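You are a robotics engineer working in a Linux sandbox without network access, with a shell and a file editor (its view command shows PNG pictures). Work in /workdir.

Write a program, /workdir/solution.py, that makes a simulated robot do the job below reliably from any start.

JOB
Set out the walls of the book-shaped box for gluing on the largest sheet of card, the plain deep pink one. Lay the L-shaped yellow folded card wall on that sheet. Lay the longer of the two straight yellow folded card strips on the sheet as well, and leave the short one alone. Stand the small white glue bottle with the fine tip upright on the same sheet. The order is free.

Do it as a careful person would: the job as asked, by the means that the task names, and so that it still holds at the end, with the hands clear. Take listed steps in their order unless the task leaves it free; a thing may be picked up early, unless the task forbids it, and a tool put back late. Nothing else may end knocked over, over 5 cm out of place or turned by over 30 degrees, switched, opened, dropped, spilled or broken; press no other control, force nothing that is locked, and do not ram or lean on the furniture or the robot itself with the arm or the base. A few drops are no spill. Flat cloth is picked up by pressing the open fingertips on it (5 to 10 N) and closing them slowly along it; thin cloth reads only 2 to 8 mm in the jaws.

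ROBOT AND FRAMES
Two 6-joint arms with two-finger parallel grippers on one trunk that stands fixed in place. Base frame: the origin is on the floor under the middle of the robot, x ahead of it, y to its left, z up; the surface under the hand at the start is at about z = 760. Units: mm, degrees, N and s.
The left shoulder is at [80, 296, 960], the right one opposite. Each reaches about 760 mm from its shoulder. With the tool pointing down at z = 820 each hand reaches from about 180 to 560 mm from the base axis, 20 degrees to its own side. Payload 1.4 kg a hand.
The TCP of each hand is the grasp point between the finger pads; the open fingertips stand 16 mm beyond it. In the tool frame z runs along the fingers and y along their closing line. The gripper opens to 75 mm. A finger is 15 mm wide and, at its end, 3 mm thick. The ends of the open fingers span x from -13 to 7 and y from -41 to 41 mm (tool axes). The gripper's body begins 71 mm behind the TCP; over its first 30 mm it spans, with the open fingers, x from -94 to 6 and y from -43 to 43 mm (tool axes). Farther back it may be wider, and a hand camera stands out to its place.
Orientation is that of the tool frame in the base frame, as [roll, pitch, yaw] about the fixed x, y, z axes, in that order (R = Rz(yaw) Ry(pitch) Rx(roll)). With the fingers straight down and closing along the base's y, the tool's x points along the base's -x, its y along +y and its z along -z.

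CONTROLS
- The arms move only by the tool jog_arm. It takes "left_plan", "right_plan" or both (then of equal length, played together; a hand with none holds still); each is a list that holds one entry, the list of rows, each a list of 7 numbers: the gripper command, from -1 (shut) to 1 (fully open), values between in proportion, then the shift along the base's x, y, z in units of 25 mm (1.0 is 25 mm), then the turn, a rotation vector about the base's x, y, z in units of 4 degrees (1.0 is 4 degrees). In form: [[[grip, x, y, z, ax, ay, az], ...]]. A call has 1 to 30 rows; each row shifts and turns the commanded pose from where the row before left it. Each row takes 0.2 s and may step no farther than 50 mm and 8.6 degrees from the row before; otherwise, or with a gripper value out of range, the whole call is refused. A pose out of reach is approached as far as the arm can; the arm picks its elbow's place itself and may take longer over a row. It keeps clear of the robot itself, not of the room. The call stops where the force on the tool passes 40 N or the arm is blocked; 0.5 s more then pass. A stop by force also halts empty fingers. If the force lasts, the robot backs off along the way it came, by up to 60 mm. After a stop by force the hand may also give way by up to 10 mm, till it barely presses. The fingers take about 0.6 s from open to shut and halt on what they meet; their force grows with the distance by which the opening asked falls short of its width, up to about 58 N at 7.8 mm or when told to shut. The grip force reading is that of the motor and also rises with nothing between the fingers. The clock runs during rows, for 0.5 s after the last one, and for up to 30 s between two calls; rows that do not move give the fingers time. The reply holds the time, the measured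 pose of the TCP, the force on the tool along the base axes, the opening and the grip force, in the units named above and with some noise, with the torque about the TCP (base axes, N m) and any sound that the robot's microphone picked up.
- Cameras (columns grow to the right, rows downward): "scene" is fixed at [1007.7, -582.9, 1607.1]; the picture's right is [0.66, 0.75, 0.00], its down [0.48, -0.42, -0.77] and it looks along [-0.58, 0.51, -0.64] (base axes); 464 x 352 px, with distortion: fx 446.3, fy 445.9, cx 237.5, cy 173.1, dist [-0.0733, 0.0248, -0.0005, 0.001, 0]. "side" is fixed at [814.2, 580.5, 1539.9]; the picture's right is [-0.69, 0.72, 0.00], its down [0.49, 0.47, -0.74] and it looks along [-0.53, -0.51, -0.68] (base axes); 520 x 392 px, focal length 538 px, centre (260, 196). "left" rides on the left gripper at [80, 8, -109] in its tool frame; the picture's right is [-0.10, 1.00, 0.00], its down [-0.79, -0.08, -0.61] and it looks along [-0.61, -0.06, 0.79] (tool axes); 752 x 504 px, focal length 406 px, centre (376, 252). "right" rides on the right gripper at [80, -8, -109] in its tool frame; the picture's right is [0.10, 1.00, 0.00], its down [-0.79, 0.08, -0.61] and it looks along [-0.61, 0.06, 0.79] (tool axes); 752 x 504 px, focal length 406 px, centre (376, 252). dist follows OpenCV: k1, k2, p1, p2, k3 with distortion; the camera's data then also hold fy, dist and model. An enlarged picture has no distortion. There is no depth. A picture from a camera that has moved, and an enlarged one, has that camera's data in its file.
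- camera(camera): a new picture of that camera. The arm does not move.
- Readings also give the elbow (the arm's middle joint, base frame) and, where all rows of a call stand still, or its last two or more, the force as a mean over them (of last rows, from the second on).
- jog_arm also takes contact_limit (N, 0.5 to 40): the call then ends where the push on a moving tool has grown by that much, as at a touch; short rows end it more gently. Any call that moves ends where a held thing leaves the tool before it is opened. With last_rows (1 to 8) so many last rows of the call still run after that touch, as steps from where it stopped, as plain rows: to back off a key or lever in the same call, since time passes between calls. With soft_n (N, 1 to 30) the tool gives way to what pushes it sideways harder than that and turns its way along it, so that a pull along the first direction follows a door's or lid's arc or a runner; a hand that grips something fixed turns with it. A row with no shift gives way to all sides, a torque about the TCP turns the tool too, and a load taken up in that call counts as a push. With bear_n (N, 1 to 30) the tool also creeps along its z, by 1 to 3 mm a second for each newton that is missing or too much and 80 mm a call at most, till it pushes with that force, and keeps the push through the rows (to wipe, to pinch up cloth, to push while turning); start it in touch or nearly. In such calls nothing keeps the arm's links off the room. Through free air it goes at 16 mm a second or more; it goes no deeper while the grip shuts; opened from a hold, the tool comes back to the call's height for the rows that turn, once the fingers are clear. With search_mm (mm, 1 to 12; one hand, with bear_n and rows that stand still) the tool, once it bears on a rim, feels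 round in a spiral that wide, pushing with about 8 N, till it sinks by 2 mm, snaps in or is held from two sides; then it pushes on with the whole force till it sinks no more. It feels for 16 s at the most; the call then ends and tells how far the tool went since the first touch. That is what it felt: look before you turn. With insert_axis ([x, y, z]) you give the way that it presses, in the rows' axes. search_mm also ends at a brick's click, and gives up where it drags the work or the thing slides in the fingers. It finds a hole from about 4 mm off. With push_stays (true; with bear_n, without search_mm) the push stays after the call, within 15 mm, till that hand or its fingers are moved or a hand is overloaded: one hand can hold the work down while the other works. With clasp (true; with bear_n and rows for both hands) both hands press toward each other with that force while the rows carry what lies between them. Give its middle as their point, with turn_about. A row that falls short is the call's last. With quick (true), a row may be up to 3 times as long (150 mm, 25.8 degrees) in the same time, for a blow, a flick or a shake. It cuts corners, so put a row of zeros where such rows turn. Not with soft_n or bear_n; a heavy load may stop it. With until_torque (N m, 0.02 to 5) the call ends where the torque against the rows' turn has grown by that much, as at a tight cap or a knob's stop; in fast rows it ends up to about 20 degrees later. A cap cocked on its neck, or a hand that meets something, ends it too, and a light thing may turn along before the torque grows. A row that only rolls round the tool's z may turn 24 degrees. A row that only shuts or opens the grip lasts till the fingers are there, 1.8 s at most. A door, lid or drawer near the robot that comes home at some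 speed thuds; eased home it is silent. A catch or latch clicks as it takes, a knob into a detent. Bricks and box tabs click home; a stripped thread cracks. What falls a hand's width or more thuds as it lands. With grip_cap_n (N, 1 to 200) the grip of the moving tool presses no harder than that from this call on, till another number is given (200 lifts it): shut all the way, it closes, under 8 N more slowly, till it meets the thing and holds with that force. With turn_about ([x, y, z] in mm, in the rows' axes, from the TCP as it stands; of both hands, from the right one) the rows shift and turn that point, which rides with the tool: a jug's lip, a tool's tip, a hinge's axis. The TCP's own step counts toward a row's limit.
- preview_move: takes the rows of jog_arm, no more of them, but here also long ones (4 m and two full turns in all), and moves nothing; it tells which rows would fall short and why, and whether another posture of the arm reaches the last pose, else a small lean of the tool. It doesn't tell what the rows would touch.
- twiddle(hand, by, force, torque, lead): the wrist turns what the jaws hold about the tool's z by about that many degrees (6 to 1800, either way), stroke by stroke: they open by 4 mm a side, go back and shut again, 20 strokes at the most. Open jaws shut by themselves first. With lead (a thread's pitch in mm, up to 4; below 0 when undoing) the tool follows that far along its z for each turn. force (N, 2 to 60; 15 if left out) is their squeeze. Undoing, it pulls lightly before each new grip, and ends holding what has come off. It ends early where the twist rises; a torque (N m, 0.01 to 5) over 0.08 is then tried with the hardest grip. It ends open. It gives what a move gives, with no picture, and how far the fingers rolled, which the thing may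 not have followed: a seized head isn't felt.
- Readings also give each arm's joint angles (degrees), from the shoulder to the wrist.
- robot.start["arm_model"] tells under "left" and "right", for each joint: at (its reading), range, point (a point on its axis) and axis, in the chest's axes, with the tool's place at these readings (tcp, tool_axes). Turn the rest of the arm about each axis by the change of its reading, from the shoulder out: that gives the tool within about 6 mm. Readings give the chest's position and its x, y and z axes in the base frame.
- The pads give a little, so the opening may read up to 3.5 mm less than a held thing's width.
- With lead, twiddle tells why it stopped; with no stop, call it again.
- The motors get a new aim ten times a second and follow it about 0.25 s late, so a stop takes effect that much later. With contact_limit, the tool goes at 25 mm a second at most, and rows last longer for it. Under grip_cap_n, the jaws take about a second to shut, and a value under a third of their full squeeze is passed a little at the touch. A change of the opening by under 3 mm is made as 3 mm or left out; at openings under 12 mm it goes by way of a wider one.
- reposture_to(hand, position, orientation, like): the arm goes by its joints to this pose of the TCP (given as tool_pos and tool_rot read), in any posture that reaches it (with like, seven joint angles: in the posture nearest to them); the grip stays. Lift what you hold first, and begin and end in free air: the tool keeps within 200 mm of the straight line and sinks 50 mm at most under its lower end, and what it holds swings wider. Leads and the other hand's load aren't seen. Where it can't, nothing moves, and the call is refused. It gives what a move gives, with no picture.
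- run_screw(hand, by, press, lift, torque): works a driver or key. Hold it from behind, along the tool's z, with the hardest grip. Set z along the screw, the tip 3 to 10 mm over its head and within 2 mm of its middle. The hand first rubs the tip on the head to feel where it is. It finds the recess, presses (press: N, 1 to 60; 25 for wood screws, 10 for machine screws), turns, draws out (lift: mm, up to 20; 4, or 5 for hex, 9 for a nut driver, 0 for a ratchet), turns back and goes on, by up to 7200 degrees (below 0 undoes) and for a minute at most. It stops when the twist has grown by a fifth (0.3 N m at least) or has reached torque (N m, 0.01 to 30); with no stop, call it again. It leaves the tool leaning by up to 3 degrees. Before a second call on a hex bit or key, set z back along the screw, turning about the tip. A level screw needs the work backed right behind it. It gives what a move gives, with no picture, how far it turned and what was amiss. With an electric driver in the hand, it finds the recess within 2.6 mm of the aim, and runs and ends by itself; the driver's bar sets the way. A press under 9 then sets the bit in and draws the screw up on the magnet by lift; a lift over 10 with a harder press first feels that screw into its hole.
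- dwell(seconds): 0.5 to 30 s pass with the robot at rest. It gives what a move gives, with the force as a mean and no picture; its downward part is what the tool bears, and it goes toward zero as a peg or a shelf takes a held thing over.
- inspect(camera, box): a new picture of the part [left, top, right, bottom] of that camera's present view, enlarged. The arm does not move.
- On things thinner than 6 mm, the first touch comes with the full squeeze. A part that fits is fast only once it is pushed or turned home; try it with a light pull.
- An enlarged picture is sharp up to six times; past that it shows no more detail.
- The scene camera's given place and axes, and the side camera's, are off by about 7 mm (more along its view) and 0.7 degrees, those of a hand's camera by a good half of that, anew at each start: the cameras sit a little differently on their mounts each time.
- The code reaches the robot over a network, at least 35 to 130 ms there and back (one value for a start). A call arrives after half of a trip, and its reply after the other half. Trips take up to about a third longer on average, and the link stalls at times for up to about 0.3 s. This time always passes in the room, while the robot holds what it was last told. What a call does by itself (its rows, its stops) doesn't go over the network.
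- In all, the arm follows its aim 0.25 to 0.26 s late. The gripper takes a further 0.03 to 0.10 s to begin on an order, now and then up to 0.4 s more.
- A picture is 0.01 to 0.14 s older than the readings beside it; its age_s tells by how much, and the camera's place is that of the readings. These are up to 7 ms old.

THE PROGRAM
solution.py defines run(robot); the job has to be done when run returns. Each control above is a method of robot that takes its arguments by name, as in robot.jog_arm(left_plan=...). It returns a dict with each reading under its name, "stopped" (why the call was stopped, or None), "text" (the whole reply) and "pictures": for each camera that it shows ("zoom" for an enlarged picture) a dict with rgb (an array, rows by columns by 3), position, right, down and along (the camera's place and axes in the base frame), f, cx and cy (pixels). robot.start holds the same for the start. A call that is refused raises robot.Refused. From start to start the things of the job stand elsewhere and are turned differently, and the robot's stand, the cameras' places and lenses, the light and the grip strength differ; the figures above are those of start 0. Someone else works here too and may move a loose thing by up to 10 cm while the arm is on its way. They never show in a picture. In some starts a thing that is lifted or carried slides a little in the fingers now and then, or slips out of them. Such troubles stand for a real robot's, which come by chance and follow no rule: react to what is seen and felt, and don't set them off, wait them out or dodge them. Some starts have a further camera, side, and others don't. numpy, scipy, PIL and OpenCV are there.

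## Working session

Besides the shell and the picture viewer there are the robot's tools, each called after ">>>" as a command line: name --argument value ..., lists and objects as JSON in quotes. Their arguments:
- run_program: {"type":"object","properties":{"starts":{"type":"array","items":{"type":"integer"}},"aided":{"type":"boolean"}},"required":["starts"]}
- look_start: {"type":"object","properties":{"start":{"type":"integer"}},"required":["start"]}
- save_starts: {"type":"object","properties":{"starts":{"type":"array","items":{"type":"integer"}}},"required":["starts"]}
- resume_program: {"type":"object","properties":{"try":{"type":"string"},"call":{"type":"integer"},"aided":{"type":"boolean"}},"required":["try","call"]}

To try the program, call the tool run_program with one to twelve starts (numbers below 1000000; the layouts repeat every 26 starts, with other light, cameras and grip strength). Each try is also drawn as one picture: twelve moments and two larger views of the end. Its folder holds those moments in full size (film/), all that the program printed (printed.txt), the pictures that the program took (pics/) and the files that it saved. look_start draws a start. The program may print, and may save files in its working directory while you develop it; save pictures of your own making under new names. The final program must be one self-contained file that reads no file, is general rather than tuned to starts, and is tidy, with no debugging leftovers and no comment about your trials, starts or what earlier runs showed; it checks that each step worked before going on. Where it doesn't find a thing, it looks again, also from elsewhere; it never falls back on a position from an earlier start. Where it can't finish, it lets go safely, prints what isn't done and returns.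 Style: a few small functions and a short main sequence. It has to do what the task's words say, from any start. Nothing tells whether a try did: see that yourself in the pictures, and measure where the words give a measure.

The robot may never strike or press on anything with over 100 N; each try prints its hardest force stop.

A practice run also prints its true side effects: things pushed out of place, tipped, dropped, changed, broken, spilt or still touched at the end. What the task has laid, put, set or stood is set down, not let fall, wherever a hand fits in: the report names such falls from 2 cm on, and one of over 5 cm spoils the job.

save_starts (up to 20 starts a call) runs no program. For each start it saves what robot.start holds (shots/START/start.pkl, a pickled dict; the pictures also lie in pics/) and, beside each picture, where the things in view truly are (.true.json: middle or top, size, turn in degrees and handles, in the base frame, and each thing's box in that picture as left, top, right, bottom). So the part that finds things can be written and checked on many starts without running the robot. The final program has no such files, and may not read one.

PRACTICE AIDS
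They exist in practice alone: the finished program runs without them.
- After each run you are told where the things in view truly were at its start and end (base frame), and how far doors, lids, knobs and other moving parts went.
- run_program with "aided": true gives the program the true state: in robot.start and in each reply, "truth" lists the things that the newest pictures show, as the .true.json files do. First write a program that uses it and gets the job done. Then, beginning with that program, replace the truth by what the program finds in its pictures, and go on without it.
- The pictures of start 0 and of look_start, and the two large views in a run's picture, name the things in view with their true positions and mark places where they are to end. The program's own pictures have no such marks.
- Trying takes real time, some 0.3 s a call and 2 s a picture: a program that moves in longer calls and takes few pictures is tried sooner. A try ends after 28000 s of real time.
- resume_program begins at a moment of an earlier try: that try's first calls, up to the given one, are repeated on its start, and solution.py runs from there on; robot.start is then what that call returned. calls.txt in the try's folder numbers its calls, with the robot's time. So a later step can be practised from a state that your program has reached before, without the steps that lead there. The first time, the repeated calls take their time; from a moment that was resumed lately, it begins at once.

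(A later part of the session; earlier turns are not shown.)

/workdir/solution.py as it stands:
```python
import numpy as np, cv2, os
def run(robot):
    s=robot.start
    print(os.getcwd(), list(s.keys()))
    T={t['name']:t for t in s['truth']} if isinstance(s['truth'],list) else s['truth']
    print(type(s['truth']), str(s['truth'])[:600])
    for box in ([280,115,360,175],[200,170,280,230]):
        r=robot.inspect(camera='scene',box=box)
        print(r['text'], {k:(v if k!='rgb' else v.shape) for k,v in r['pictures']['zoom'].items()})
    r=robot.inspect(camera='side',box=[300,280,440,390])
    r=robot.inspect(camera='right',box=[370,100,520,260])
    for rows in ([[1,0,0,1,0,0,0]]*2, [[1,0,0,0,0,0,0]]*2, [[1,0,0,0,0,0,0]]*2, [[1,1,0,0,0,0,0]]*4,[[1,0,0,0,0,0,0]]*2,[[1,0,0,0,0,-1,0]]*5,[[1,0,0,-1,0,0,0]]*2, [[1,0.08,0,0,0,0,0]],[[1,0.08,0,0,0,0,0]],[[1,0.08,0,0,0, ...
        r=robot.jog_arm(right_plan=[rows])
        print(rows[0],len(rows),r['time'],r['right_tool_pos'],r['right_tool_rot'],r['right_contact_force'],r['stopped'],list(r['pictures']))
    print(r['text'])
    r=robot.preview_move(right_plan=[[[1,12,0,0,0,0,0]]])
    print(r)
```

```bash
cd /workdir; ls runs/003_start0 runs/003_start0/pics; cut -c1-420 runs/003_start0/printed.txt; cat runs/003_start0/calls.txt | cut -c1-200
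```

```text
runs/003_start0:
calls.txt
film
film.png
pics
printed.txt
solution.py

runs/003_start0/pics:
000_left.json
000_left.png
000_right.json
000_right.png
000_scene.json
000_scene.png
000_side.json
000_side.png
001_zoom.json
001_zoom.png
002_zoom.json
002_zoom.png
003_zoom.json
003_zoom.png
004_zoom.json
004_zoom.png
/workdir/runs/003_start0 ['stopped', 'text', 'time', 'left_tool_pos', 'left_tool_rot', 'left_contact_force', 'left_ft_torque', 'left_width', 'left_finger_force', 'left_joint angles', 'left_elbow', 'right_tool_pos', 'right_tool_rot', 'right_contact_force', 'right_ft_torque', 'right_width', 'right_finger_force', 'right_joint angles', 'right_elbow', 'chest position', 'chest axes', 'truth', 'pictures', 'arm_model']
<class 'list'> [{'name': 'folded card corner', 'centre': [330.0, 368.0, 770.0], 'size': [130.0, 181.0, 18.0], 'yaw': 125.0, 'tilt': 1, 'foot_top_z': [760.0, 780.0]}, {'name': 'sheet of card', 'centre': [530.0, 50.0, 762.0], 'size': [210.0, 297.0, 0.0], 'yaw': 0.0, 'tilt': 0, 'foot_top_z': [762.0, 762.0]}, {'name': 'long folded card strip', 'centre': [356.0, 13.0, 768.0], 'size': [165.0, 12.0, 6.0], 'yaw': 0.0, 'tilt'
5.75 times; it has an f, cx and cy of its own {'position': array([1007.7, -582.9, 1607.1]), 'right': array([0.6611, 0.7503, 0.    ]), 'down': array([ 0.4794, -0.4225, -0.7692]), 'along': array([-0.5771,  0.5085, -0.639 ]), 'f': 2566.7, 'cx': -244.4, 'cy': 339.7, 'age_s': 0.025, 'rgb': (354, 464, 3)}
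5.79 times; it has an f, cx and cy of its own {'position': array([1007.7, -582.9, 1607.1]), 'right': array([0.6611, 0.7503, 0.    ]), 'down': array([ 0.4794, -0.4225, -0.7692]), 'along': array([-0.5771,  0.5085, -0.639 ]), 'f': 2583.1, 'cx': 217.6, 'cy': 21.0, 'age_s': 0.041, 'rgb': (354, 464, 3)}
[1, 0, 0, 1, 0, 0, 0] 2 1.2 [321.9, -80.1, 982.4] [179.7, -0.3, -179.9] [-4.3, -4.0, -3.7] None []
[1, 0, 0, 0, 0, 0, 0] 2 2.2 [322.2, -80.3, 982.6] [179.6, -0.3, -179.9] [-1.9, -1.4, -2.1] None []
[1, 0, 0, 0, 0, 0, 0] 2 3.1 [322.2, -80.3, 982.6] [179.6, -0.3, -179.9] [-1.1, -0.6, -1.3] None []
[1, 1, 0, 0, 0, 0, 0] 4 4.3 [382.7, -75.8, 987.1] [178.5, 1.5, 180.0] [-5.3, -3.3, -3.2] None []
[1, 0, 0, 0, 0, 0, 0] 2 5.2 [382.9, -75.7, 987.1] [178.5, 1.6, 180.0] [-3.3, -1.9, -1.3] None []
[1, 0, 0, 0, 0, -1, 0] 5 6.8 [379.4, -79.7, 983.3] [179.5, 19.6, -179.7] [4.8, 2.5, 3.3] None []
[1, 0, 0, -1, 0, 0, 0] 2 7.7 [380.3, -79.4, 935.8] [179.0, 20.2, -179.9] [3.5, 2.1, 2.2] None []
[1, 0.08, 0, 0, 0, 0, 0] 1 8.5 [380.3, -79.4, 935.5] [179.0, 20.2, -179.9] [-3.1, -2.7, -1.0] None []
[1, 0.08, 0, 0, 0, 0, 0] 1 9.2 [381.3, -80.2, 935.5] [179.0, 20.2, -180.0] [-3.7, -1.8, -0.3] None []
[1, 0.08, 0, 0, 0, 0, 0] 1 10.0 [382.8, -79.9, 935.0] [179.0, 20.2, -180.0] [-5.1, -2.5, -0.6] None []
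time: 10.0
left_tool_pos: [354.9, 228.0, 935.5]
left_tool_rot: [-180.0, 0.1, 179.9]
left_contact_force: [-0.7, 0.6, -0.2]
left_ft_torque: [0.0, 0.0, -0.01]
left_width: 74.9
left_finger_force: 0.0
left_joint angles: [12.0, 16.9, 0.0, 95.3, 67.8, 90.0, 11.9]
left_elbow: [155.1, 280.1, 1213.1]
right_tool_pos: [382.8, -79.9, 935.0]
right_tool_rot: [179.0, 20.2, -180.0]
right_contact_force: [-5.1, -2.5, -0.6]
right_ft_torque: [0.06, 0.01, -0.04]
right_width: 74.9
right_finger_force: 0.1
right_joint angles: [35.3, 18.4, 0.0, 92.9, 51.3, 100.7, 33.5]
right_elbow: [144.1, -240.0, 1209.9]
right joints allow a turn about the tool's z of: [80.0, -160.0]
chest position: [0.1, -0.0, 959.9]
chest axes: [[1.0, 0.0, 0.0], [0.0, 1.0, 0.0], [0.0, 0.0, 1.0]]
{'stopped': None, 'text': "right hand would fall short: row 1 (row 1: the arm can't take that pose from this posture; short by 144.0 mm and 0.0 degrees; no clear posture reaches the last pose from here)", 'right hand would fall short': "row 1 (row 1: the arm can't take that pose from this posture; short by 144.0 mm and 0.0 degrees; no clear posture reaches the last pose from here)", 'truth': [{'name': 'folded card co
1 0.1 s inspect
2 0.1 s inspect
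3 0.2 s inspect
4 0.2 s inspect
5 1.2 s jog_arm
6 2.2 s jog_arm
7 3.1 s jog_arm
8 4.3 s jog_arm
9 5.2 s jog_arm
10 6.8 s jog_arm
11 7.7 s jog_arm
12 8.5 s jog_arm
13 9.2 s jog_arm
14 10.0 s jog_arm
15 10.1 s preview_move
```

```bash
cd /workdir; cat > tile.py <<'E'
import sys,cv2,numpy as np
def tile(files,out,cols=2,w=700,gam=0.6):
    ims=[]
    for f in files:
        im=cv2.imread(f) if isinstance(f,str) else f
        im=(255*(im/255.)**gam).astype(np.uint8)
        ims.append(cv2.resize(im,(w,int(im.shape[0]*w/im.shape[1])),interpolation=cv2.INTER_AREA if im.shape[1]>w else cv2.INTER_CUBIC))
        if isinstance(f,str): cv2.putText(ims[-1],f.split('/')[-1][:-4],(3,14),0,.5,(0,255,255),1)
    h=max(i.shape[0] for i in ims)
    ims=[np.pad(i,((0,h-i.shape[0]),(0,0),(0,0))) for i in ims]
    while len(ims)%cols: ims.append(ims[0]*0)
    cv2.imwrite(out,np.vstack([np.hstack(ims[i:i+cols]) for i in range(0,len(ims),cols)]))
if __name__=='__main__':
    tile(sys.argv[4:],sys.argv[1],int(sys.argv[2]),int(sys.argv[3]))
E
python3 tile.py v/a.png 2 640 runs/003_start0/pics/00[1-4]_zoom.png; cat runs/003_start0/pics/00[34]_zoom.json; python3 -c "
import cv2
for i in (3,4): print(cv2.imread(f'runs/003_start0/pics/00{i}_zoom.png').shape)"
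```

```text
{"position": [814.2, 580.5, 1539.9], "right": [-0.6924, 0.7215, 0.0], "down": [0.4891, 0.4694, -0.7352], "along": [-0.5304, -0.509, -0.6779], "f": 1919.0, "cx": -132.0, "cy": -299.3, "age_s": 0.031}{"position": [243.7, -88.9, 1045.7], "right": [-0.0988, 0.995, 0.0107], "down": [0.7863, 0.0716, 0.6137], "along": [0.6099, 0.069, -0.7895], "f": 1279.1, "cx": 158.7, "cy": 478.8, "age_s": 0.016}(392, 520, 3)
(504, 752, 3)
```

View /workdir/v/a.png

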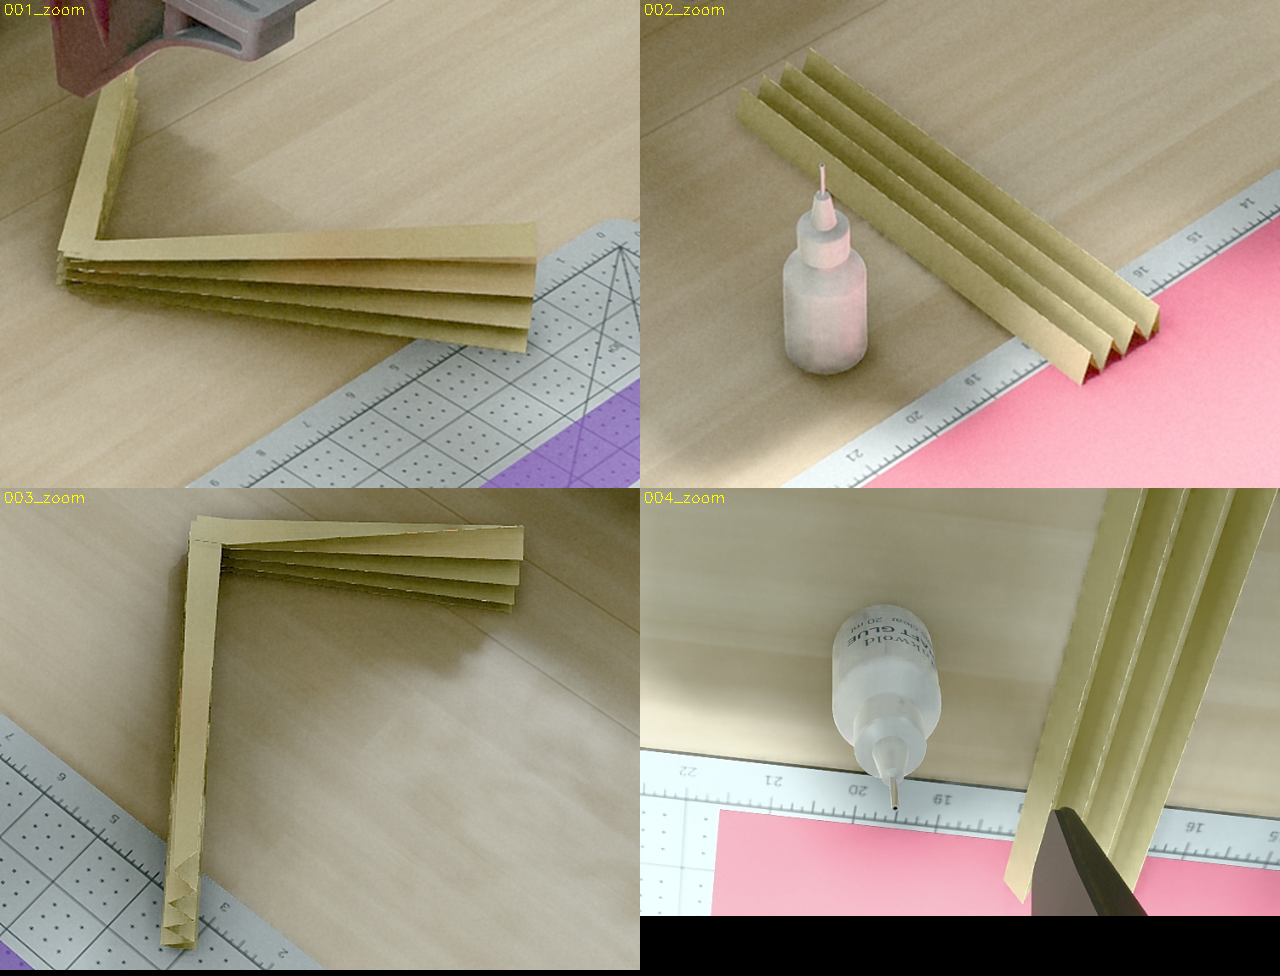

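```bash
cd /workdir; cat > kin.py <<'E'
import numpy as np
from scipy.spatial.transform import Rotation

def wrap(a):
    return (a + 180.0) % 360.0 - 180.0

def unit(yaw):
    a = np.radians(yaw)
    return np.stack([np.cos(a), np.sin(a), 0 * a], -1)

def tool_axes(yaw, pitch):
    """Fingers down, leaning by pitch toward the heading yaw; they close across that heading."""
    yaw, pitch = np.broadcast_arrays(yaw, pitch)
    c, s = np.cos(np.radians(pitch))[..., None], np.sin(np.radians(pitch))[..., None]
    ahead, up = unit(yaw), np.array([0.0, 0.0, 1.0])
    return np.stack([-c * ahead - s * up, unit(yaw + 90.0), s * ahead - c * up], -1)

class Kinematics:
    def __init__(self, model, chest):
        point = np.array(model["point"]) + chest
        axes = np.array(model["tool_axes"]).T
        tcp = np.array(model["tcp"]) + chest
        self.base = np.array([*point[0][:2], point[1][2]])
        self.offset = np.linalg.norm(point[1] - self.base)
        wrist = point[6] + axes[:, 2] * ((point[5] - point[6]) @ axes[:, 2])
        self.wrist = (wrist - tcp) @ axes
        self.links = [np.linalg.norm(v) for v in (point[3] - point[1], point[4] - point[3], wrist - point[4])]
        used = [0, 1, 3, 4, 5, 6]
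        raw, joints, _ = self.solve(tcp, axes)
        side = np.cross([0, 0, 1], point[1] - self.base)
        positive = [[0, 0, 1], side, side, side, np.cross(wrist - point[4], side), axes[:, 2]]
        self.sign = np.sign([np.dot(model["axis"][j], v) for j, v in zip(used, positive)])
        self.zero = np.array(model["at"])[used] - self.sign * raw
        self.range = np.array(model["range"])[used]

    def solve(self, p, R):
        upper, fore, last = self.links
        wrist = p + R @ self.wrist
        rel, z = wrist - self.base, R[..., 2]
        turn = np.degrees(np.arctan2(rel[..., 1], rel[..., 0]))
        out, side = unit(turn), unit(turn + 90.0)
        tip = np.arctan2((z * out).sum(-1), z[..., 2])
        r = (rel * out).sum(-1) - self.offset - last * np.sin(tip)
        h = rel[..., 2] - last * np.cos(tip)
        d = np.hypot(r, h)
        lift = np.arctan2(r, h) - np.arccos(np.clip((upper**2 + d**2 - fore**2) / (2 * upper * d), -1, 1))
        bend = np.arccos(np.clip((d**2 - upper**2 - fore**2) / (2 * upper * fore), -1, 1))
        swing = np.arcsin(np.clip((z * side).sum(-1), -1, 1))
        def along(a): return out * np.sin(a)[..., None] + np.array([0, 0, 1.0]) * np.cos(a)[..., None]
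        pivot = np.cross(along(tip), side)
        roll = np.arctan2(-(pivot * R[..., 1]).sum(-1), (pivot * R[..., 0]).sum(-1))
        raw = np.degrees(np.stack([np.radians(turn), lift, bend, tip - lift - bend, swing, roll], -1))
        shoulder = self.base + self.offset * out
        joints = [shoulder, shoulder + upper * along(lift), wrist - last * along(tip), wrist]
        return raw, joints, upper + fore - d

    def angles(self, p, R):
        raw, _, slack = self.solve(p, R)
        mid = self.range.mean(1)
        return mid + wrap(self.sign * raw + self.zero - mid), slack

    def margin(self, p, R):
        q, slack = self.angles(p, R)
        room = np.minimum(q - self.range[:, 0], self.range[:, 1] - q).min(-1)
        return np.minimum(room, slack)
E
cat > t.py <<'E'
from kin import *
import pickle
np.set_printoptions(precision=1,suppress=True,linewidth=200)
d=pickle.load(open('shots/0/start.pkl','rb'))
K={h:Kinematics(d['arm_model'][h],np.array(d['chest position'])) for h in('left','right')}
for h in K: print(K[h].base,K[h].wrist,K[h].links,K[h].zero,K[h].sign)
print(K['right'].angles(np.array([382.8,-79.9,935.0]),Rotation.from_euler('xyz',[179,20.2,-180],degrees=True).as_matrix()), '[35.3, 18.4, 0.0, 92.9, 51.3, 100.7, 33.5]')
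print(Rotation.from_matrix(tool_axes(0,20.)).as_euler('xyz',degrees=True))
for s in (4,16,25):
  e=pickle.load(open(f'shots/{s}/start.pkl','rb'))
  for h in K: print(K[h].angles(np.array(e[h+'_tool_pos']),Rotation.from_euler('xyz',e[h+'_tool_rot'],degrees=True).as_matrix()),e[h+'_joint angles'])
xs=np.arange(150,800,5.)
for z in (778,830,880,950):
  for pitch in (-15,0,10,20,30,40):
    row=[]
    for y in (-300,-150,-75,0,100,200):
        p=np.stack([xs,xs*0+y,xs*0+z],-1)
        m=K['right'].margin(p,tool_axes(xs*0,pitch))>3
        row.append(f'{xs[m].min():.0f}-{xs[m].max():.0f}' if m.any() else '-')
    print(z,pitch,row)
E
python3 t.py
```

```text
[ 60.1 300.  959.9] [ -43.9    0.  -166.3] [np.float64(263.9843934780994), np.float64(252.17898405695908), np.float64(74.04108906016853)] [ -0.    0.   13.8 -13.8  90.  180. ] [-1.  1.  1.  1.  1. -1.]
[  60.1 -300.   959.9] [ -44.     0.  -166.3] [np.float64(264.0052650990127), np.float64(252.2211331351915), np.float64(74.00169839351956)] [  0.    0.   13.7 -13.8  90.  180. ] [ 1.  1.  1.  1. -1.  1.]
(array([ 35.3,  18.5,  92.9,  51.4, 100.7,  33.5]), np.float64(118.14139542851018)) [35.3, 18.4, 0.0, 92.9, 51.3, 100.7, 33.5]
[180.  20. 180.]
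(array([-21.3,  25.7,  83. ,  70.7,  90.7, -21.1]), np.float64(91.26615897796063)) [-21.3, 25.7, 0.0, 82.9, 70.7, 90.6, -21.1]
(array([ 10.6,   6.7, 107.7,  65.8,  90.2,  10.6]), np.float64(163.80836616042444)) [10.7, 6.7, 0.0, 107.7, 65.8, 90.2, 10.7]
(array([-33.8,  24.6,  84.3,  70.5,  90.7, -33.6]), np.float64(94.76370498572322)) [-33.8, 24.6, 0.0, 84.4, 70.5, 90.7, -33.6]
(array([16.9, 15. , 97.7, 68. , 89.6, 16.8]), np.float64(132.35779748876502)) [16.9, 15.0, 0.0, 97.7, 68.0, 89.6, 16.8]
(array([47.7, 24.2, 84.7, 70.5, 90.2, 47.5]), np.float64(95.85401822945556)) [47.7, 24.3, 0.0, 84.7, 70.5, 90.2, 47.5]
(array([-2.5,  6. , 98.1, 75.7, 89.6, -3. ]), np.float64(133.55883951267606)) [-2.5, 6.0, 0.0, 98.1, 75.6, 89.6, -3.0]
778 -15 ['150-480', '150-460', '150-430', '150-390', '150-305', '-']
778 0 ['150-545', '150-520', '150-495', '150-450', '150-360', '150-190']
778 10 ['155-585', '150-565', '150-535', '150-490', '150-405', '150-230']
778 20 ['200-630', '150-605', '150-580', '150-535', '150-445', '150-275']
778 30 ['250-670', '150-650', '150-620', '150-580', '150-490', '150-325']
778 40 ['295-710', '150-690', '150-665', '150-620', '150-535', '150-375']
830 -15 ['150-460', '150-440', '150-410', '150-370', '150-285', '-']
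830 0 ['150-535', '150-515', '150-485', '150-440', '150-350', '150-160']
830 10 ['150-575', '150-555', '150-525', '150-480', '150-390', '150-200']
830 20 ['150-620', '150-600', '150-570', '150-525', '150-435', '150-245']
830 30 ['150-665', '150-640', '150-615', '150-570', '150-480', '150-300']
830 40 ['255-705', '150-685', '150-655', '150-615', '150-525', '150-355']
880 -15 ['150-425', '150-405', '150-380', '150-335', '150-245', '-']
880 0 ['150-515', '150-495', '150-465', '150-420', '150-320', '-']
880 10 ['150-560', '150-540', '150-510', '150-465', '150-365', '-']
880 20 ['150-605', '150-585', '150-555', '150-510', '150-410', '150-180']
880 30 ['150-650', '150-630', '150-600', '150-555', '150-460', '150-245']
880 40 ['170-695', '150-675', '150-645', '150-600', '150-510', '150-315']
950 -15 ['150-335', '150-320', '150-290', '150-245', '-', '-']
950 0 ['150-465', '150-440', '150-405', '150-350', '150-220', '-']
950 10 ['150-530', '150-505', '150-470', '150-415', '150-290', '-']
950 20 ['150-575', '150-555', '150-520', '150-470', '150-360', '-']
950 30 ['150-625', '150-600', '150-570', '150-520', '150-410', '-']
950 40 ['150-670', '150-645', '150-615', '150-570', '150-470', '-']
```

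```bash
cd /workdir; cat > exp1.py <<'E'

import pickle
def pose(r,h): return np.array(r[h+'_tool_pos']), Rotation.from_euler('xyz',r[h+'_tool_rot'],degrees=True).as_matrix()
def move(robot,r,h,p,R,grip=1,step=30):
    p0,R0=pose(r,h)
    dp=np.array(p)-p0; dr=Rotation.from_matrix(R@R0.T).as_rotvec(degrees=True)
    n=int(max(np.linalg.norm(dp)/step,np.linalg.norm(dr)/6))+1
    row=[grip,*(dp/n/25),*(dr/n/4)]
    return robot.jog_arm(**{h+'_plan':[[row]*n]})
def run(robot):
    r=robot.start; log=[]
    T={t['name']:t for t in r['truth']}
    K={h:Kinematics(r['arm_model'][h],np.array(r['chest position'])) for h in('left','right')}
    c=np.array(T['sheet of card']['centre'])
    r=move(robot,r,'left',[250,450,960],tool_axes(0.,0.))
    r=move(robot,r,'right',[250,-450,960],tool_axes(0.,0.))
    for h,sg in (('right',-1),('left',1)):
        for dx,dy,z,yaw,pitch in [(-200,0,960,0,0),(-100,0,900,0,0),(-50,sg*60,960,0,10),(-80,sg*100,880,0,15),(0,sg*100,880,0,25),(-30,sg*120,900,-sg*30,20),(-100,sg*120,900,-sg*70,0),(-100,sg*120,870,-sg*90,10),(-100,0,830,0,30),(-140,0,830,0,0)]:
            p=np.array([c[0]+dx,c[1]+dy,z]); R=tool_axes(float(yaw),float(pitch))
            if K[h].margin(p,R)<2: print('skip',h,p,yaw,pitch); continue
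            r=move(robot,r,h,p,R); e1=pose(r,h)[0]-p
            r=move(robot,r,h,p,R); e2=pose(r,h)[0]-p
            print(h,p,yaw,pitch,e1.round(1),e2.round(1),r[h+'_tool_rot'],r[h+'_contact_force'],r['stopped'])
            q=robot.camera(camera=h)
            log.append(dict(h=h,pic=q['pictures'][h],pose=pose(q,h),q=q[h+'_joint angles'],sheet=T['sheet of card']))
        r=move(robot,r,h,[300,sg*200,960],tool_axes(0.,0.))
        if h=='right':
            pic=robot.start['pictures']['scene']; v=np.array([300,sg*200,1040.])-pic['position']
            u=pic['cx']+pic['f']*(v@pic['right'])/(v@pic['along']); w=pic['cy']+pic['f']*(v@pic['down'])/(v@pic['along'])
            robot.inspect(camera='scene',box=[max(0,u-90),max(0,w-70),min(464,u+90),w+70])
        r=move(robot,r,h,[250,sg*450,960],tool_axes(0.,0.))
    robot.camera(camera='scene')
    pickle.dump(log,open('log.pkl','wb'))
E
cat kin.py exp1.py > solution.py
```

```text
(no output)
```

>>> run_program --starts '[1,21,27]' --aided true

```text
start 1: the program crashed; ended at 10 s after 5 calls; force stops 0; side effects: none; picture: runs/004_start1/film.png
truly, at the start (base frame, mm): folded card corner middle [322.0, 117.0, 769.0], turned 25.0 degrees; sheet of card middle [530.0, -50.0, 762.0], turned 0.0 degrees; long folded card strip middle [356.0, -87.0, 768.0], turned 0.0 degrees; fine-tip glue bottle middle [338.0, -161.0, 801.0], turned -10.0 degrees; yellow fold middle [292.0, 37.0, 805.0], turned to 0.0 degrees (shut -9.0, open 23.0); yellow fold middle [294.0, 36.0, 797.0], turned to 0.0 degrees (shut -7.0, open 15.0); yellow fold middle [271.0, 86.0, 794.0], turned to 0.0 degrees (shut -9.0, open 23.0); yellow fold middle [271.0, 86.0, 788.0], turned to 0.0 degrees (shut -7.0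, open 15.0); yellow fold middle [294.0, 35.0, 788.0], turned to 0.0 degrees (shut -6.0, open 14.0); yellow fold middle [271.0, 85.0, 782.0], turned to 0.0 degrees (shut -6.0, open 14.0); yellow fold middle [295.0, 35.0, 781.0], turned to 0.0 degrees (shut -6.0, open 12.0); yellow fold middle [272.0, 85.0, 777.0], turned to 0.0 degrees (shut -6.0, open 12.0); yellow fold middle [295.0, 35.0, 774.0], turned to 0.0 degrees (shut -5.0, open 11.0); yellow fold middle [272.0, 85.0, 771.0], turned to 0.0 degrees (shut -5.0, open 11.0); yellow fold middle [295.0, 35.0, 768.0], turned to 0.0 degrees (shut -5.0, open 9.0); yellow fold middle [272.0, 85.0, 767.0], turned to 0.0 degrees (shut -5.0, open 9.0)
truly, at the end (base frame, mm): folded card corner middle [322.0, 117.0, 769.0], turned 25.0 degrees; sheet of card middle [530.0, -50.0, 762.0], turned 0.0 degrees; long folded card strip middle [356.0, -87.0, 768.0], turned 0.0 degrees; fine-tip glue bottle middle [338.0, -161.0, 801.0], turned -10.0 degrees; yellow fold middle [292.0, 37.0, 805.0], turned to 0.0 degrees (shut -9.0, open 23.0); yellow fold middle [350.0, -74.0, 768.0], turned to -2.6 degrees (shut -25.0, open 151.0); yellow fold middle [356.0, -76.0, 768.0], turned to -1.7 degrees (shut -51.0, open 125.0); yellow fold middle [356.0, -82.0, 768.0], turned to -0.0 degrees (shut -49.0, open 127.0); yellow fold middle [356.0, -92.0, 768.0], turned to -0.5 degrees (shut -47.0, open 129.0); yellow fold middle [294.0, 36.0, 797.0], turned to 0.0 degrees (shut -7.0, open 15.0); yellow fold middle [356.0, -97.0, 768.0], turned to -0.0 degrees (shut -45.0, open 131.0); yellow fold middle [357.0, -102.0, 768.0], turned to -0.0 degrees (shut -43.0, open 133.0); yellow fold middle [350.0, -107.0, 767.0], turned to -0.0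 degrees (shut -41.0, open 135.0); yellow fold middle [294.0, 35.0, 788.0], turned to 0.0 degrees (shut -6.0, open 14.0); yellow fold middle [267.0, -82.0, 767.0], turned to -0.0 degrees (shut -40.0, open 40.0); yellow fold middle [267.0, -93.0, 767.0], turned to -0.1 degrees (shut -40.0, open 40.0)
truly, parts that move: yellow fold turns from -9 (shut) to 23 (open) degrees: 0 at the start, 0 to 0 on the way, 0 at the end; yellow fold turns from -7 (shut) to 15 (open) degrees: 0 at the start, 0 to 0 on the way, 0 at the end; yellow fold turns from -9 (shut) to 23 (open) degrees: 0 at the start, 0 to 0 on the way, 0 at the end; yellow fold turns from -7 (shut) to 15 (open) degrees: 0 at the start, 0 to 0 on the way, 0 at the end; yellow fold turns from -6 (shut) to 14 (open) degrees: 0 at the start, 0 to 0 on the way, 0 at the end; yellow fold turns from -6 (shut) to 14 (open) degrees: 0 at the start, 0 to 0 on the way, 0 at the end; yellow fold turns from -6 (shut) to 12 (open) degrees: 0 at the start, 0 to 0 on the way, 0 at the end; yellow fold turns from -6 (shut) to 12 (open) degrees: 0 at the start, 0 to 0 on the way, 0 at the end
right [330. -50. 960.] 0 0 [ 3.4 -1.2  2.5] [ 0.5 -0.4  0. ] [-180.0, 0.2, 179.9] [-5.7, -6.8, -2.9] None
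Traceback (most recent call last):
  File "solution.py", line 90, in run
    log.append(dict(h=h,pic=q['pictures'][h],pose=pose(q,h),q=q[h+'_joint angles'],sheet=T['sheet of card']))
                                                  ~~~~^^^^^
  File "solution.py", line 68, in pose
    def pose(r,h): return np.array(r[h+'_tool_pos']), Rotation.from_euler('xyz',r[h+'_tool_rot'],degrees=True).as_matrix()
                                   ~^^^^^^^^^^^^^^^
KeyError: 'right_tool_pos'

start 21: the program crashed; ended at 10 s after 5 calls; force stops 0; side effects: none; picture: runs/004_start21/film.png
truly, at the start (base frame, mm): folded card corner middle [339.0, 109.0, 769.0], turned -1.0 degrees; sheet of card middle [530.0, -50.0, 762.0], turned 0.0 degrees; long folded card strip middle [356.0, -87.0, 768.0], turned 0.0 degrees; fine-tip glue bottle middle [258.0, -146.0, 801.0], turned 146.0 degrees; yellow fold middle [277.0, 50.0, 805.0], turned to 0.0 degrees (shut -9.0, open 23.0); yellow fold middle [279.0, 104.0, 794.0], turned to 0.0 degrees (shut -9.0, open 23.0); yellow fold middle [350.0, -107.0, 767.0], turned to -0.0 degrees (shut -41.0, open 135.0); yellow fold middle [357.0, -102.0, 768.0], turned to -0.0 degrees (shut -43.0, open 133.0); yellow fold middle [280.0, 103.0, 788.0], turned to 0.0 degrees (shut -7.0, open 15.0); yellow fold middle [356.0, -97.0, 768.0], turned to -0.0 degrees (shut -45.0, open 131.0); yellow fold middle [278.0, 48.0, 797.0], turned to 0.0 degrees (shut -7.0, open 15.0); yellow fold middle [356.0, -92.0, 768.0], turned to -0.5 degrees (shut -47.0, open 129.0); yellow fold middle [280.0, 103.0, 782.0], turned to 0.0 degrees (shut -6.0, open 14.0); yellow fold middle [356.0, -82.0, 768.0], turned to -0.0 degrees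 (shut -49.0, open 127.0); yellow fold middle [356.0, -76.0, 768.0], turned to -1.7 degrees (shut -51.0, open 125.0); yellow fold middle [278.0, 48.0, 788.0], turned to 0.0 degrees (shut -6.0, open 14.0)
truly, at the end (base frame, mm): folded card corner middle [339.0, 109.0, 769.0], turned -1.0 degrees; sheet of card middle [530.0, -50.0, 762.0], turned 0.0 degrees; long folded card strip middle [356.0, -87.0, 768.0], turned 0.0 degrees; fine-tip glue bottle middle [258.0, -146.0, 801.0], turned 146.0 degrees; yellow fold middle [277.0, 50.0, 805.0], turned to 0.0 degrees (shut -9.0, open 23.0); yellow fold middle [350.0, -74.0, 768.0], turned to -2.6 degrees (shut -25.0, open 151.0); yellow fold middle [278.0, 48.0, 797.0], turned to 0.0 degrees (shut -7.0, open 15.0); yellow fold middle [356.0, -76.0, 768.0], turned to -1.7 degrees (shut -51.0, open 125.0); yellow fold middle [356.0, -82.0, 768.0], turned to -0.0 degrees (shut -49.0, open 127.0); yellow fold middle [356.0, -92.0, 768.0], turned to -0.5 degrees (shut -47.0, open 129.0); yellow fold middle [250.0, 493.0, 765.0], turned to 0.0 degrees (shut -40.0, open 40.0); yellow fold middle [236.0, 493.0, 765.0], turned to 0.0 degrees (shut -40.0, open 40.0); yellow fold middle [264.0, 493.0, 765.0], turned to 0.0 degrees (shut -40.0, open 40.0); yellow fold middle [356.0, -97.0, 768.0], turned to -0.0 degrees (shut -45.0, open 131.0); yellow fold middle [357.0, -102.0, 768.0], turned to -0.0 degrees (shut -43.0, open 133.0); yellow fold middle [278.0, 48.0, 788.0], turned to 0.0 degrees (shut -6.0, open 14.0)
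truly, parts that move: yellow fold turns from -9 (shut) to 23 (open) degrees: 0 at the start, 0 to 0 on the way, 0 at the end; yellow fold turns from -9 (shut) to 23 (open) degrees: 0 at the start, 0 to 0 on the way, 0 at the end; yellow fold turns from -41 (shut) to 135 (open) degrees: -0 at the start, -0 to -0 on the way, -0 at the end; yellow fold turns from -43 (shut) to 133 (open) degrees: -0 at the start, -0 to -0 on the way, -0 at the end; yellow fold turns from -7 (shut) to 15 (open) degrees: 0 at the start, 0 to 0 on the way, 0 at the end; yellow fold turns from -45 (shut) to 131 (open) degrees: -0 at the start, -0 to -0 on the way, -0 at the end; yellow fold turns from -7 (shut) to 15 (open) degrees: 0 at the start, 0 to 0 on the way, 0 at the end; yellow fold turns from -47 (shut) to 129 (open) degrees: -0.5 at the start, -0.5 to -0.5 on the way, -0.5 at the end
right [330. -50. 960.] 0 0 [-0.4 -0.4  4.7] [ 0.6 -0.3 -0.3] [-179.8, 0.1, 179.8] [-3.7, -3.2, -2.5] None
Traceback (most recent call last):
  File "solution.py", line 90, in run
    log.append(dict(h=h,pic=q['pictures'][h],pose=pose(q,h),q=q[h+'_joint angles'],sheet=T['sheet of card']))
                                                  ~~~~^^^^^
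  File "solution.py", line 68, in pose
    def pose(r,h): return np.array(r[h+'_tool_pos']), Rotation.from_euler('xyz',r[h+'_tool_rot'],degrees=True).as_matrix()
                                   ~^^^^^^^^^^^^^^^
KeyError: 'right_tool_pos'

start 27: the program crashed; ended at 10 s after 5 calls; force stops 0; side effects: none; picture: runs/004_start27/film.png
truly, at the start (base frame, mm): folded card corner middle [322.0, 117.0, 769.0], turned 25.0 degrees; sheet of card middle [530.0, -50.0, 762.0], turned 0.0 degrees; long folded card strip middle [356.0, -87.0, 768.0], turned 0.0 degrees; fine-tip glue bottle middle [338.0, -161.0, 801.0], turned -10.0 degrees; yellow fold middle [292.0, 37.0, 805.0], turned to 0.0 degrees (shut -9.0, open 23.0); yellow fold middle [294.0, 36.0, 797.0], turned to 0.0 degrees (shut -7.0, open 15.0); yellow fold middle [271.0, 86.0, 794.0], turned to 0.0 degrees (shut -9.0, open 23.0); yellow fold middle [294.0, 35.0, 788.0], turned to 0.0 degrees (shut -6.0, open 14.0); yellow fold middle [271.0, 86.0, 788.0], turned to 0.0 degrees (shut -7.0, open 15.0); yellow fold middle [295.0, 35.0, 781.0], turned to 0.0 degrees (shut -6.0, open 12.0); yellow fold middle [272.0, 85.0, 777.0], turned to 0.0 degrees (shut -6.0, open 12.0); yellow fold middle [295.0, 35.0, 774.0], turned to 0.0 degrees (shut -5.0, open 11.0); yellow fold middle [295.0, 35.0, 768.0], turned to 0.0 degrees (shut -5.0, open 9.0); yellow fold middle [272.0, 85.0, 767.0], turned to 0.0 degrees (shut -5.0, open 9.0); yellow fold middle [295.0, 35.0, 763.0], turned to 0.0 degrees (shut -4.0, open 8.0); yellow fold middle [249.0, 136.0, 782.0], turned to 0.0 degrees (shut -4.0, open 15.0)
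truly, at the end (base frame, mm): folded card corner middle [322.0, 117.0, 769.0], turned 25.0 degrees; sheet of card middle [530.0, -50.0, 762.0], turned 0.0 degrees; long folded card strip middle [356.0, -87.0, 768.0], turned 0.0 degrees; fine-tip glue bottle middle [338.0, -161.0, 801.0], turned -10.0 degrees; yellow fold middle [292.0, 37.0, 805.0], turned to 0.0 degrees (shut -9.0, open 23.0); yellow fold middle [350.0, -74.0, 768.0], turned to -2.6 degrees (shut -25.0, open 151.0); yellow fold middle [356.0, -76.0, 768.0], turned to -1.7 degrees (shut -51.0, open 125.0); yellow fold middle [356.0, -82.0, 768.0], turned to -0.0 degrees (shut -49.0, open 127.0); yellow fold middle [294.0, 36.0, 797.0], turned to 0.0 degrees (shut -7.0, open 15.0); yellow fold middle [356.0, -92.0, 768.0], turned to -0.5 degrees (shut -47.0, open 129.0); yellow fold middle [356.0, -97.0, 768.0], turned to -0.0 degrees (shut -45.0, open 131.0); yellow fold middle [357.0, -102.0, 768.0], turned to -0.0 degrees (shut -43.0, open 133.0); yellow fold middle [350.0, -107.0, 767.0], turned to -0.0 degrees (shut -41.0, open 135.0); yellow fold middle [250.0, 493.0, 765.0], turned to 0.0 degrees (shut -40.0, open 40.0); yellow fold middle [236.0, 493.0, 765.0], turned to 0.0 degrees (shut -40.0, open 40.0); yellow fold middle [264.0, 493.0, 765.0], turned to 0.0 degrees (shut -40.0, open 40.0)
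truly, parts that move: yellow fold turns from -9 (shut) to 23 (open) degrees: 0 at the start, 0 to 0 on the way, 0 at the end; yellow fold turns from -7 (shut) to 15 (open) degrees: 0 at the start, 0 to 0 on the way, 0 at the end; yellow fold turns from -9 (shut) to 23 (open) degrees: 0 at the start, 0 to 0 on the way, 0 at the end; yellow fold turns from -6 (shut) to 14 (open) degrees: 0 at the start, 0 to 0 on the way, 0 at the end; yellow fold turns from -7 (shut) to 15 (open) degrees: 0 at the start, 0 to 0 on the way, 0 at the end; yellow fold turns from -6 (shut) to 12 (open) degrees: 0 at the start, 0 to 0 on the way, 0 at the end; yellow fold turns from -6 (shut) to 12 (open) degrees: 0 at the start, 0 to 0 on the way, 0 at the end; yellow fold turns from -5 (shut) to 11 (open) degrees: 0 at the start, 0 to 0 on the way, 0 at the end
right [330. -50. 960.] 0 0 [-0.5  0.4  3.2] [-0.4 -0.5  0.6] [-180.0, -0.1, 179.9] [-4.0, -4.3, -2.4] None
Traceback (most recent call last):
  File "solution.py", line 90, in run
    log.append(dict(h=h,pic=q['pictures'][h],pose=pose(q,h),q=q[h+'_joint angles'],sheet=T['sheet of card']))
                                                  ~~~~^^^^^
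  File "solution.py", line 68, in pose
    def pose(r,h): return np.array(r[h+'_tool_pos']), Rotation.from_euler('xyz',r[h+'_tool_rot'],degrees=True).as_matrix()
                                   ~^^^^^^^^^^^^^^^
KeyError: 'right_tool_pos'
```

```bash
cd /workdir; sed -i "s/pose=pose(q,h),q=q\[h/pose=pose(r,h),q=r[h/" exp1.py; cat kin.py exp1.py > solution.py
```

```text
(no output)
```

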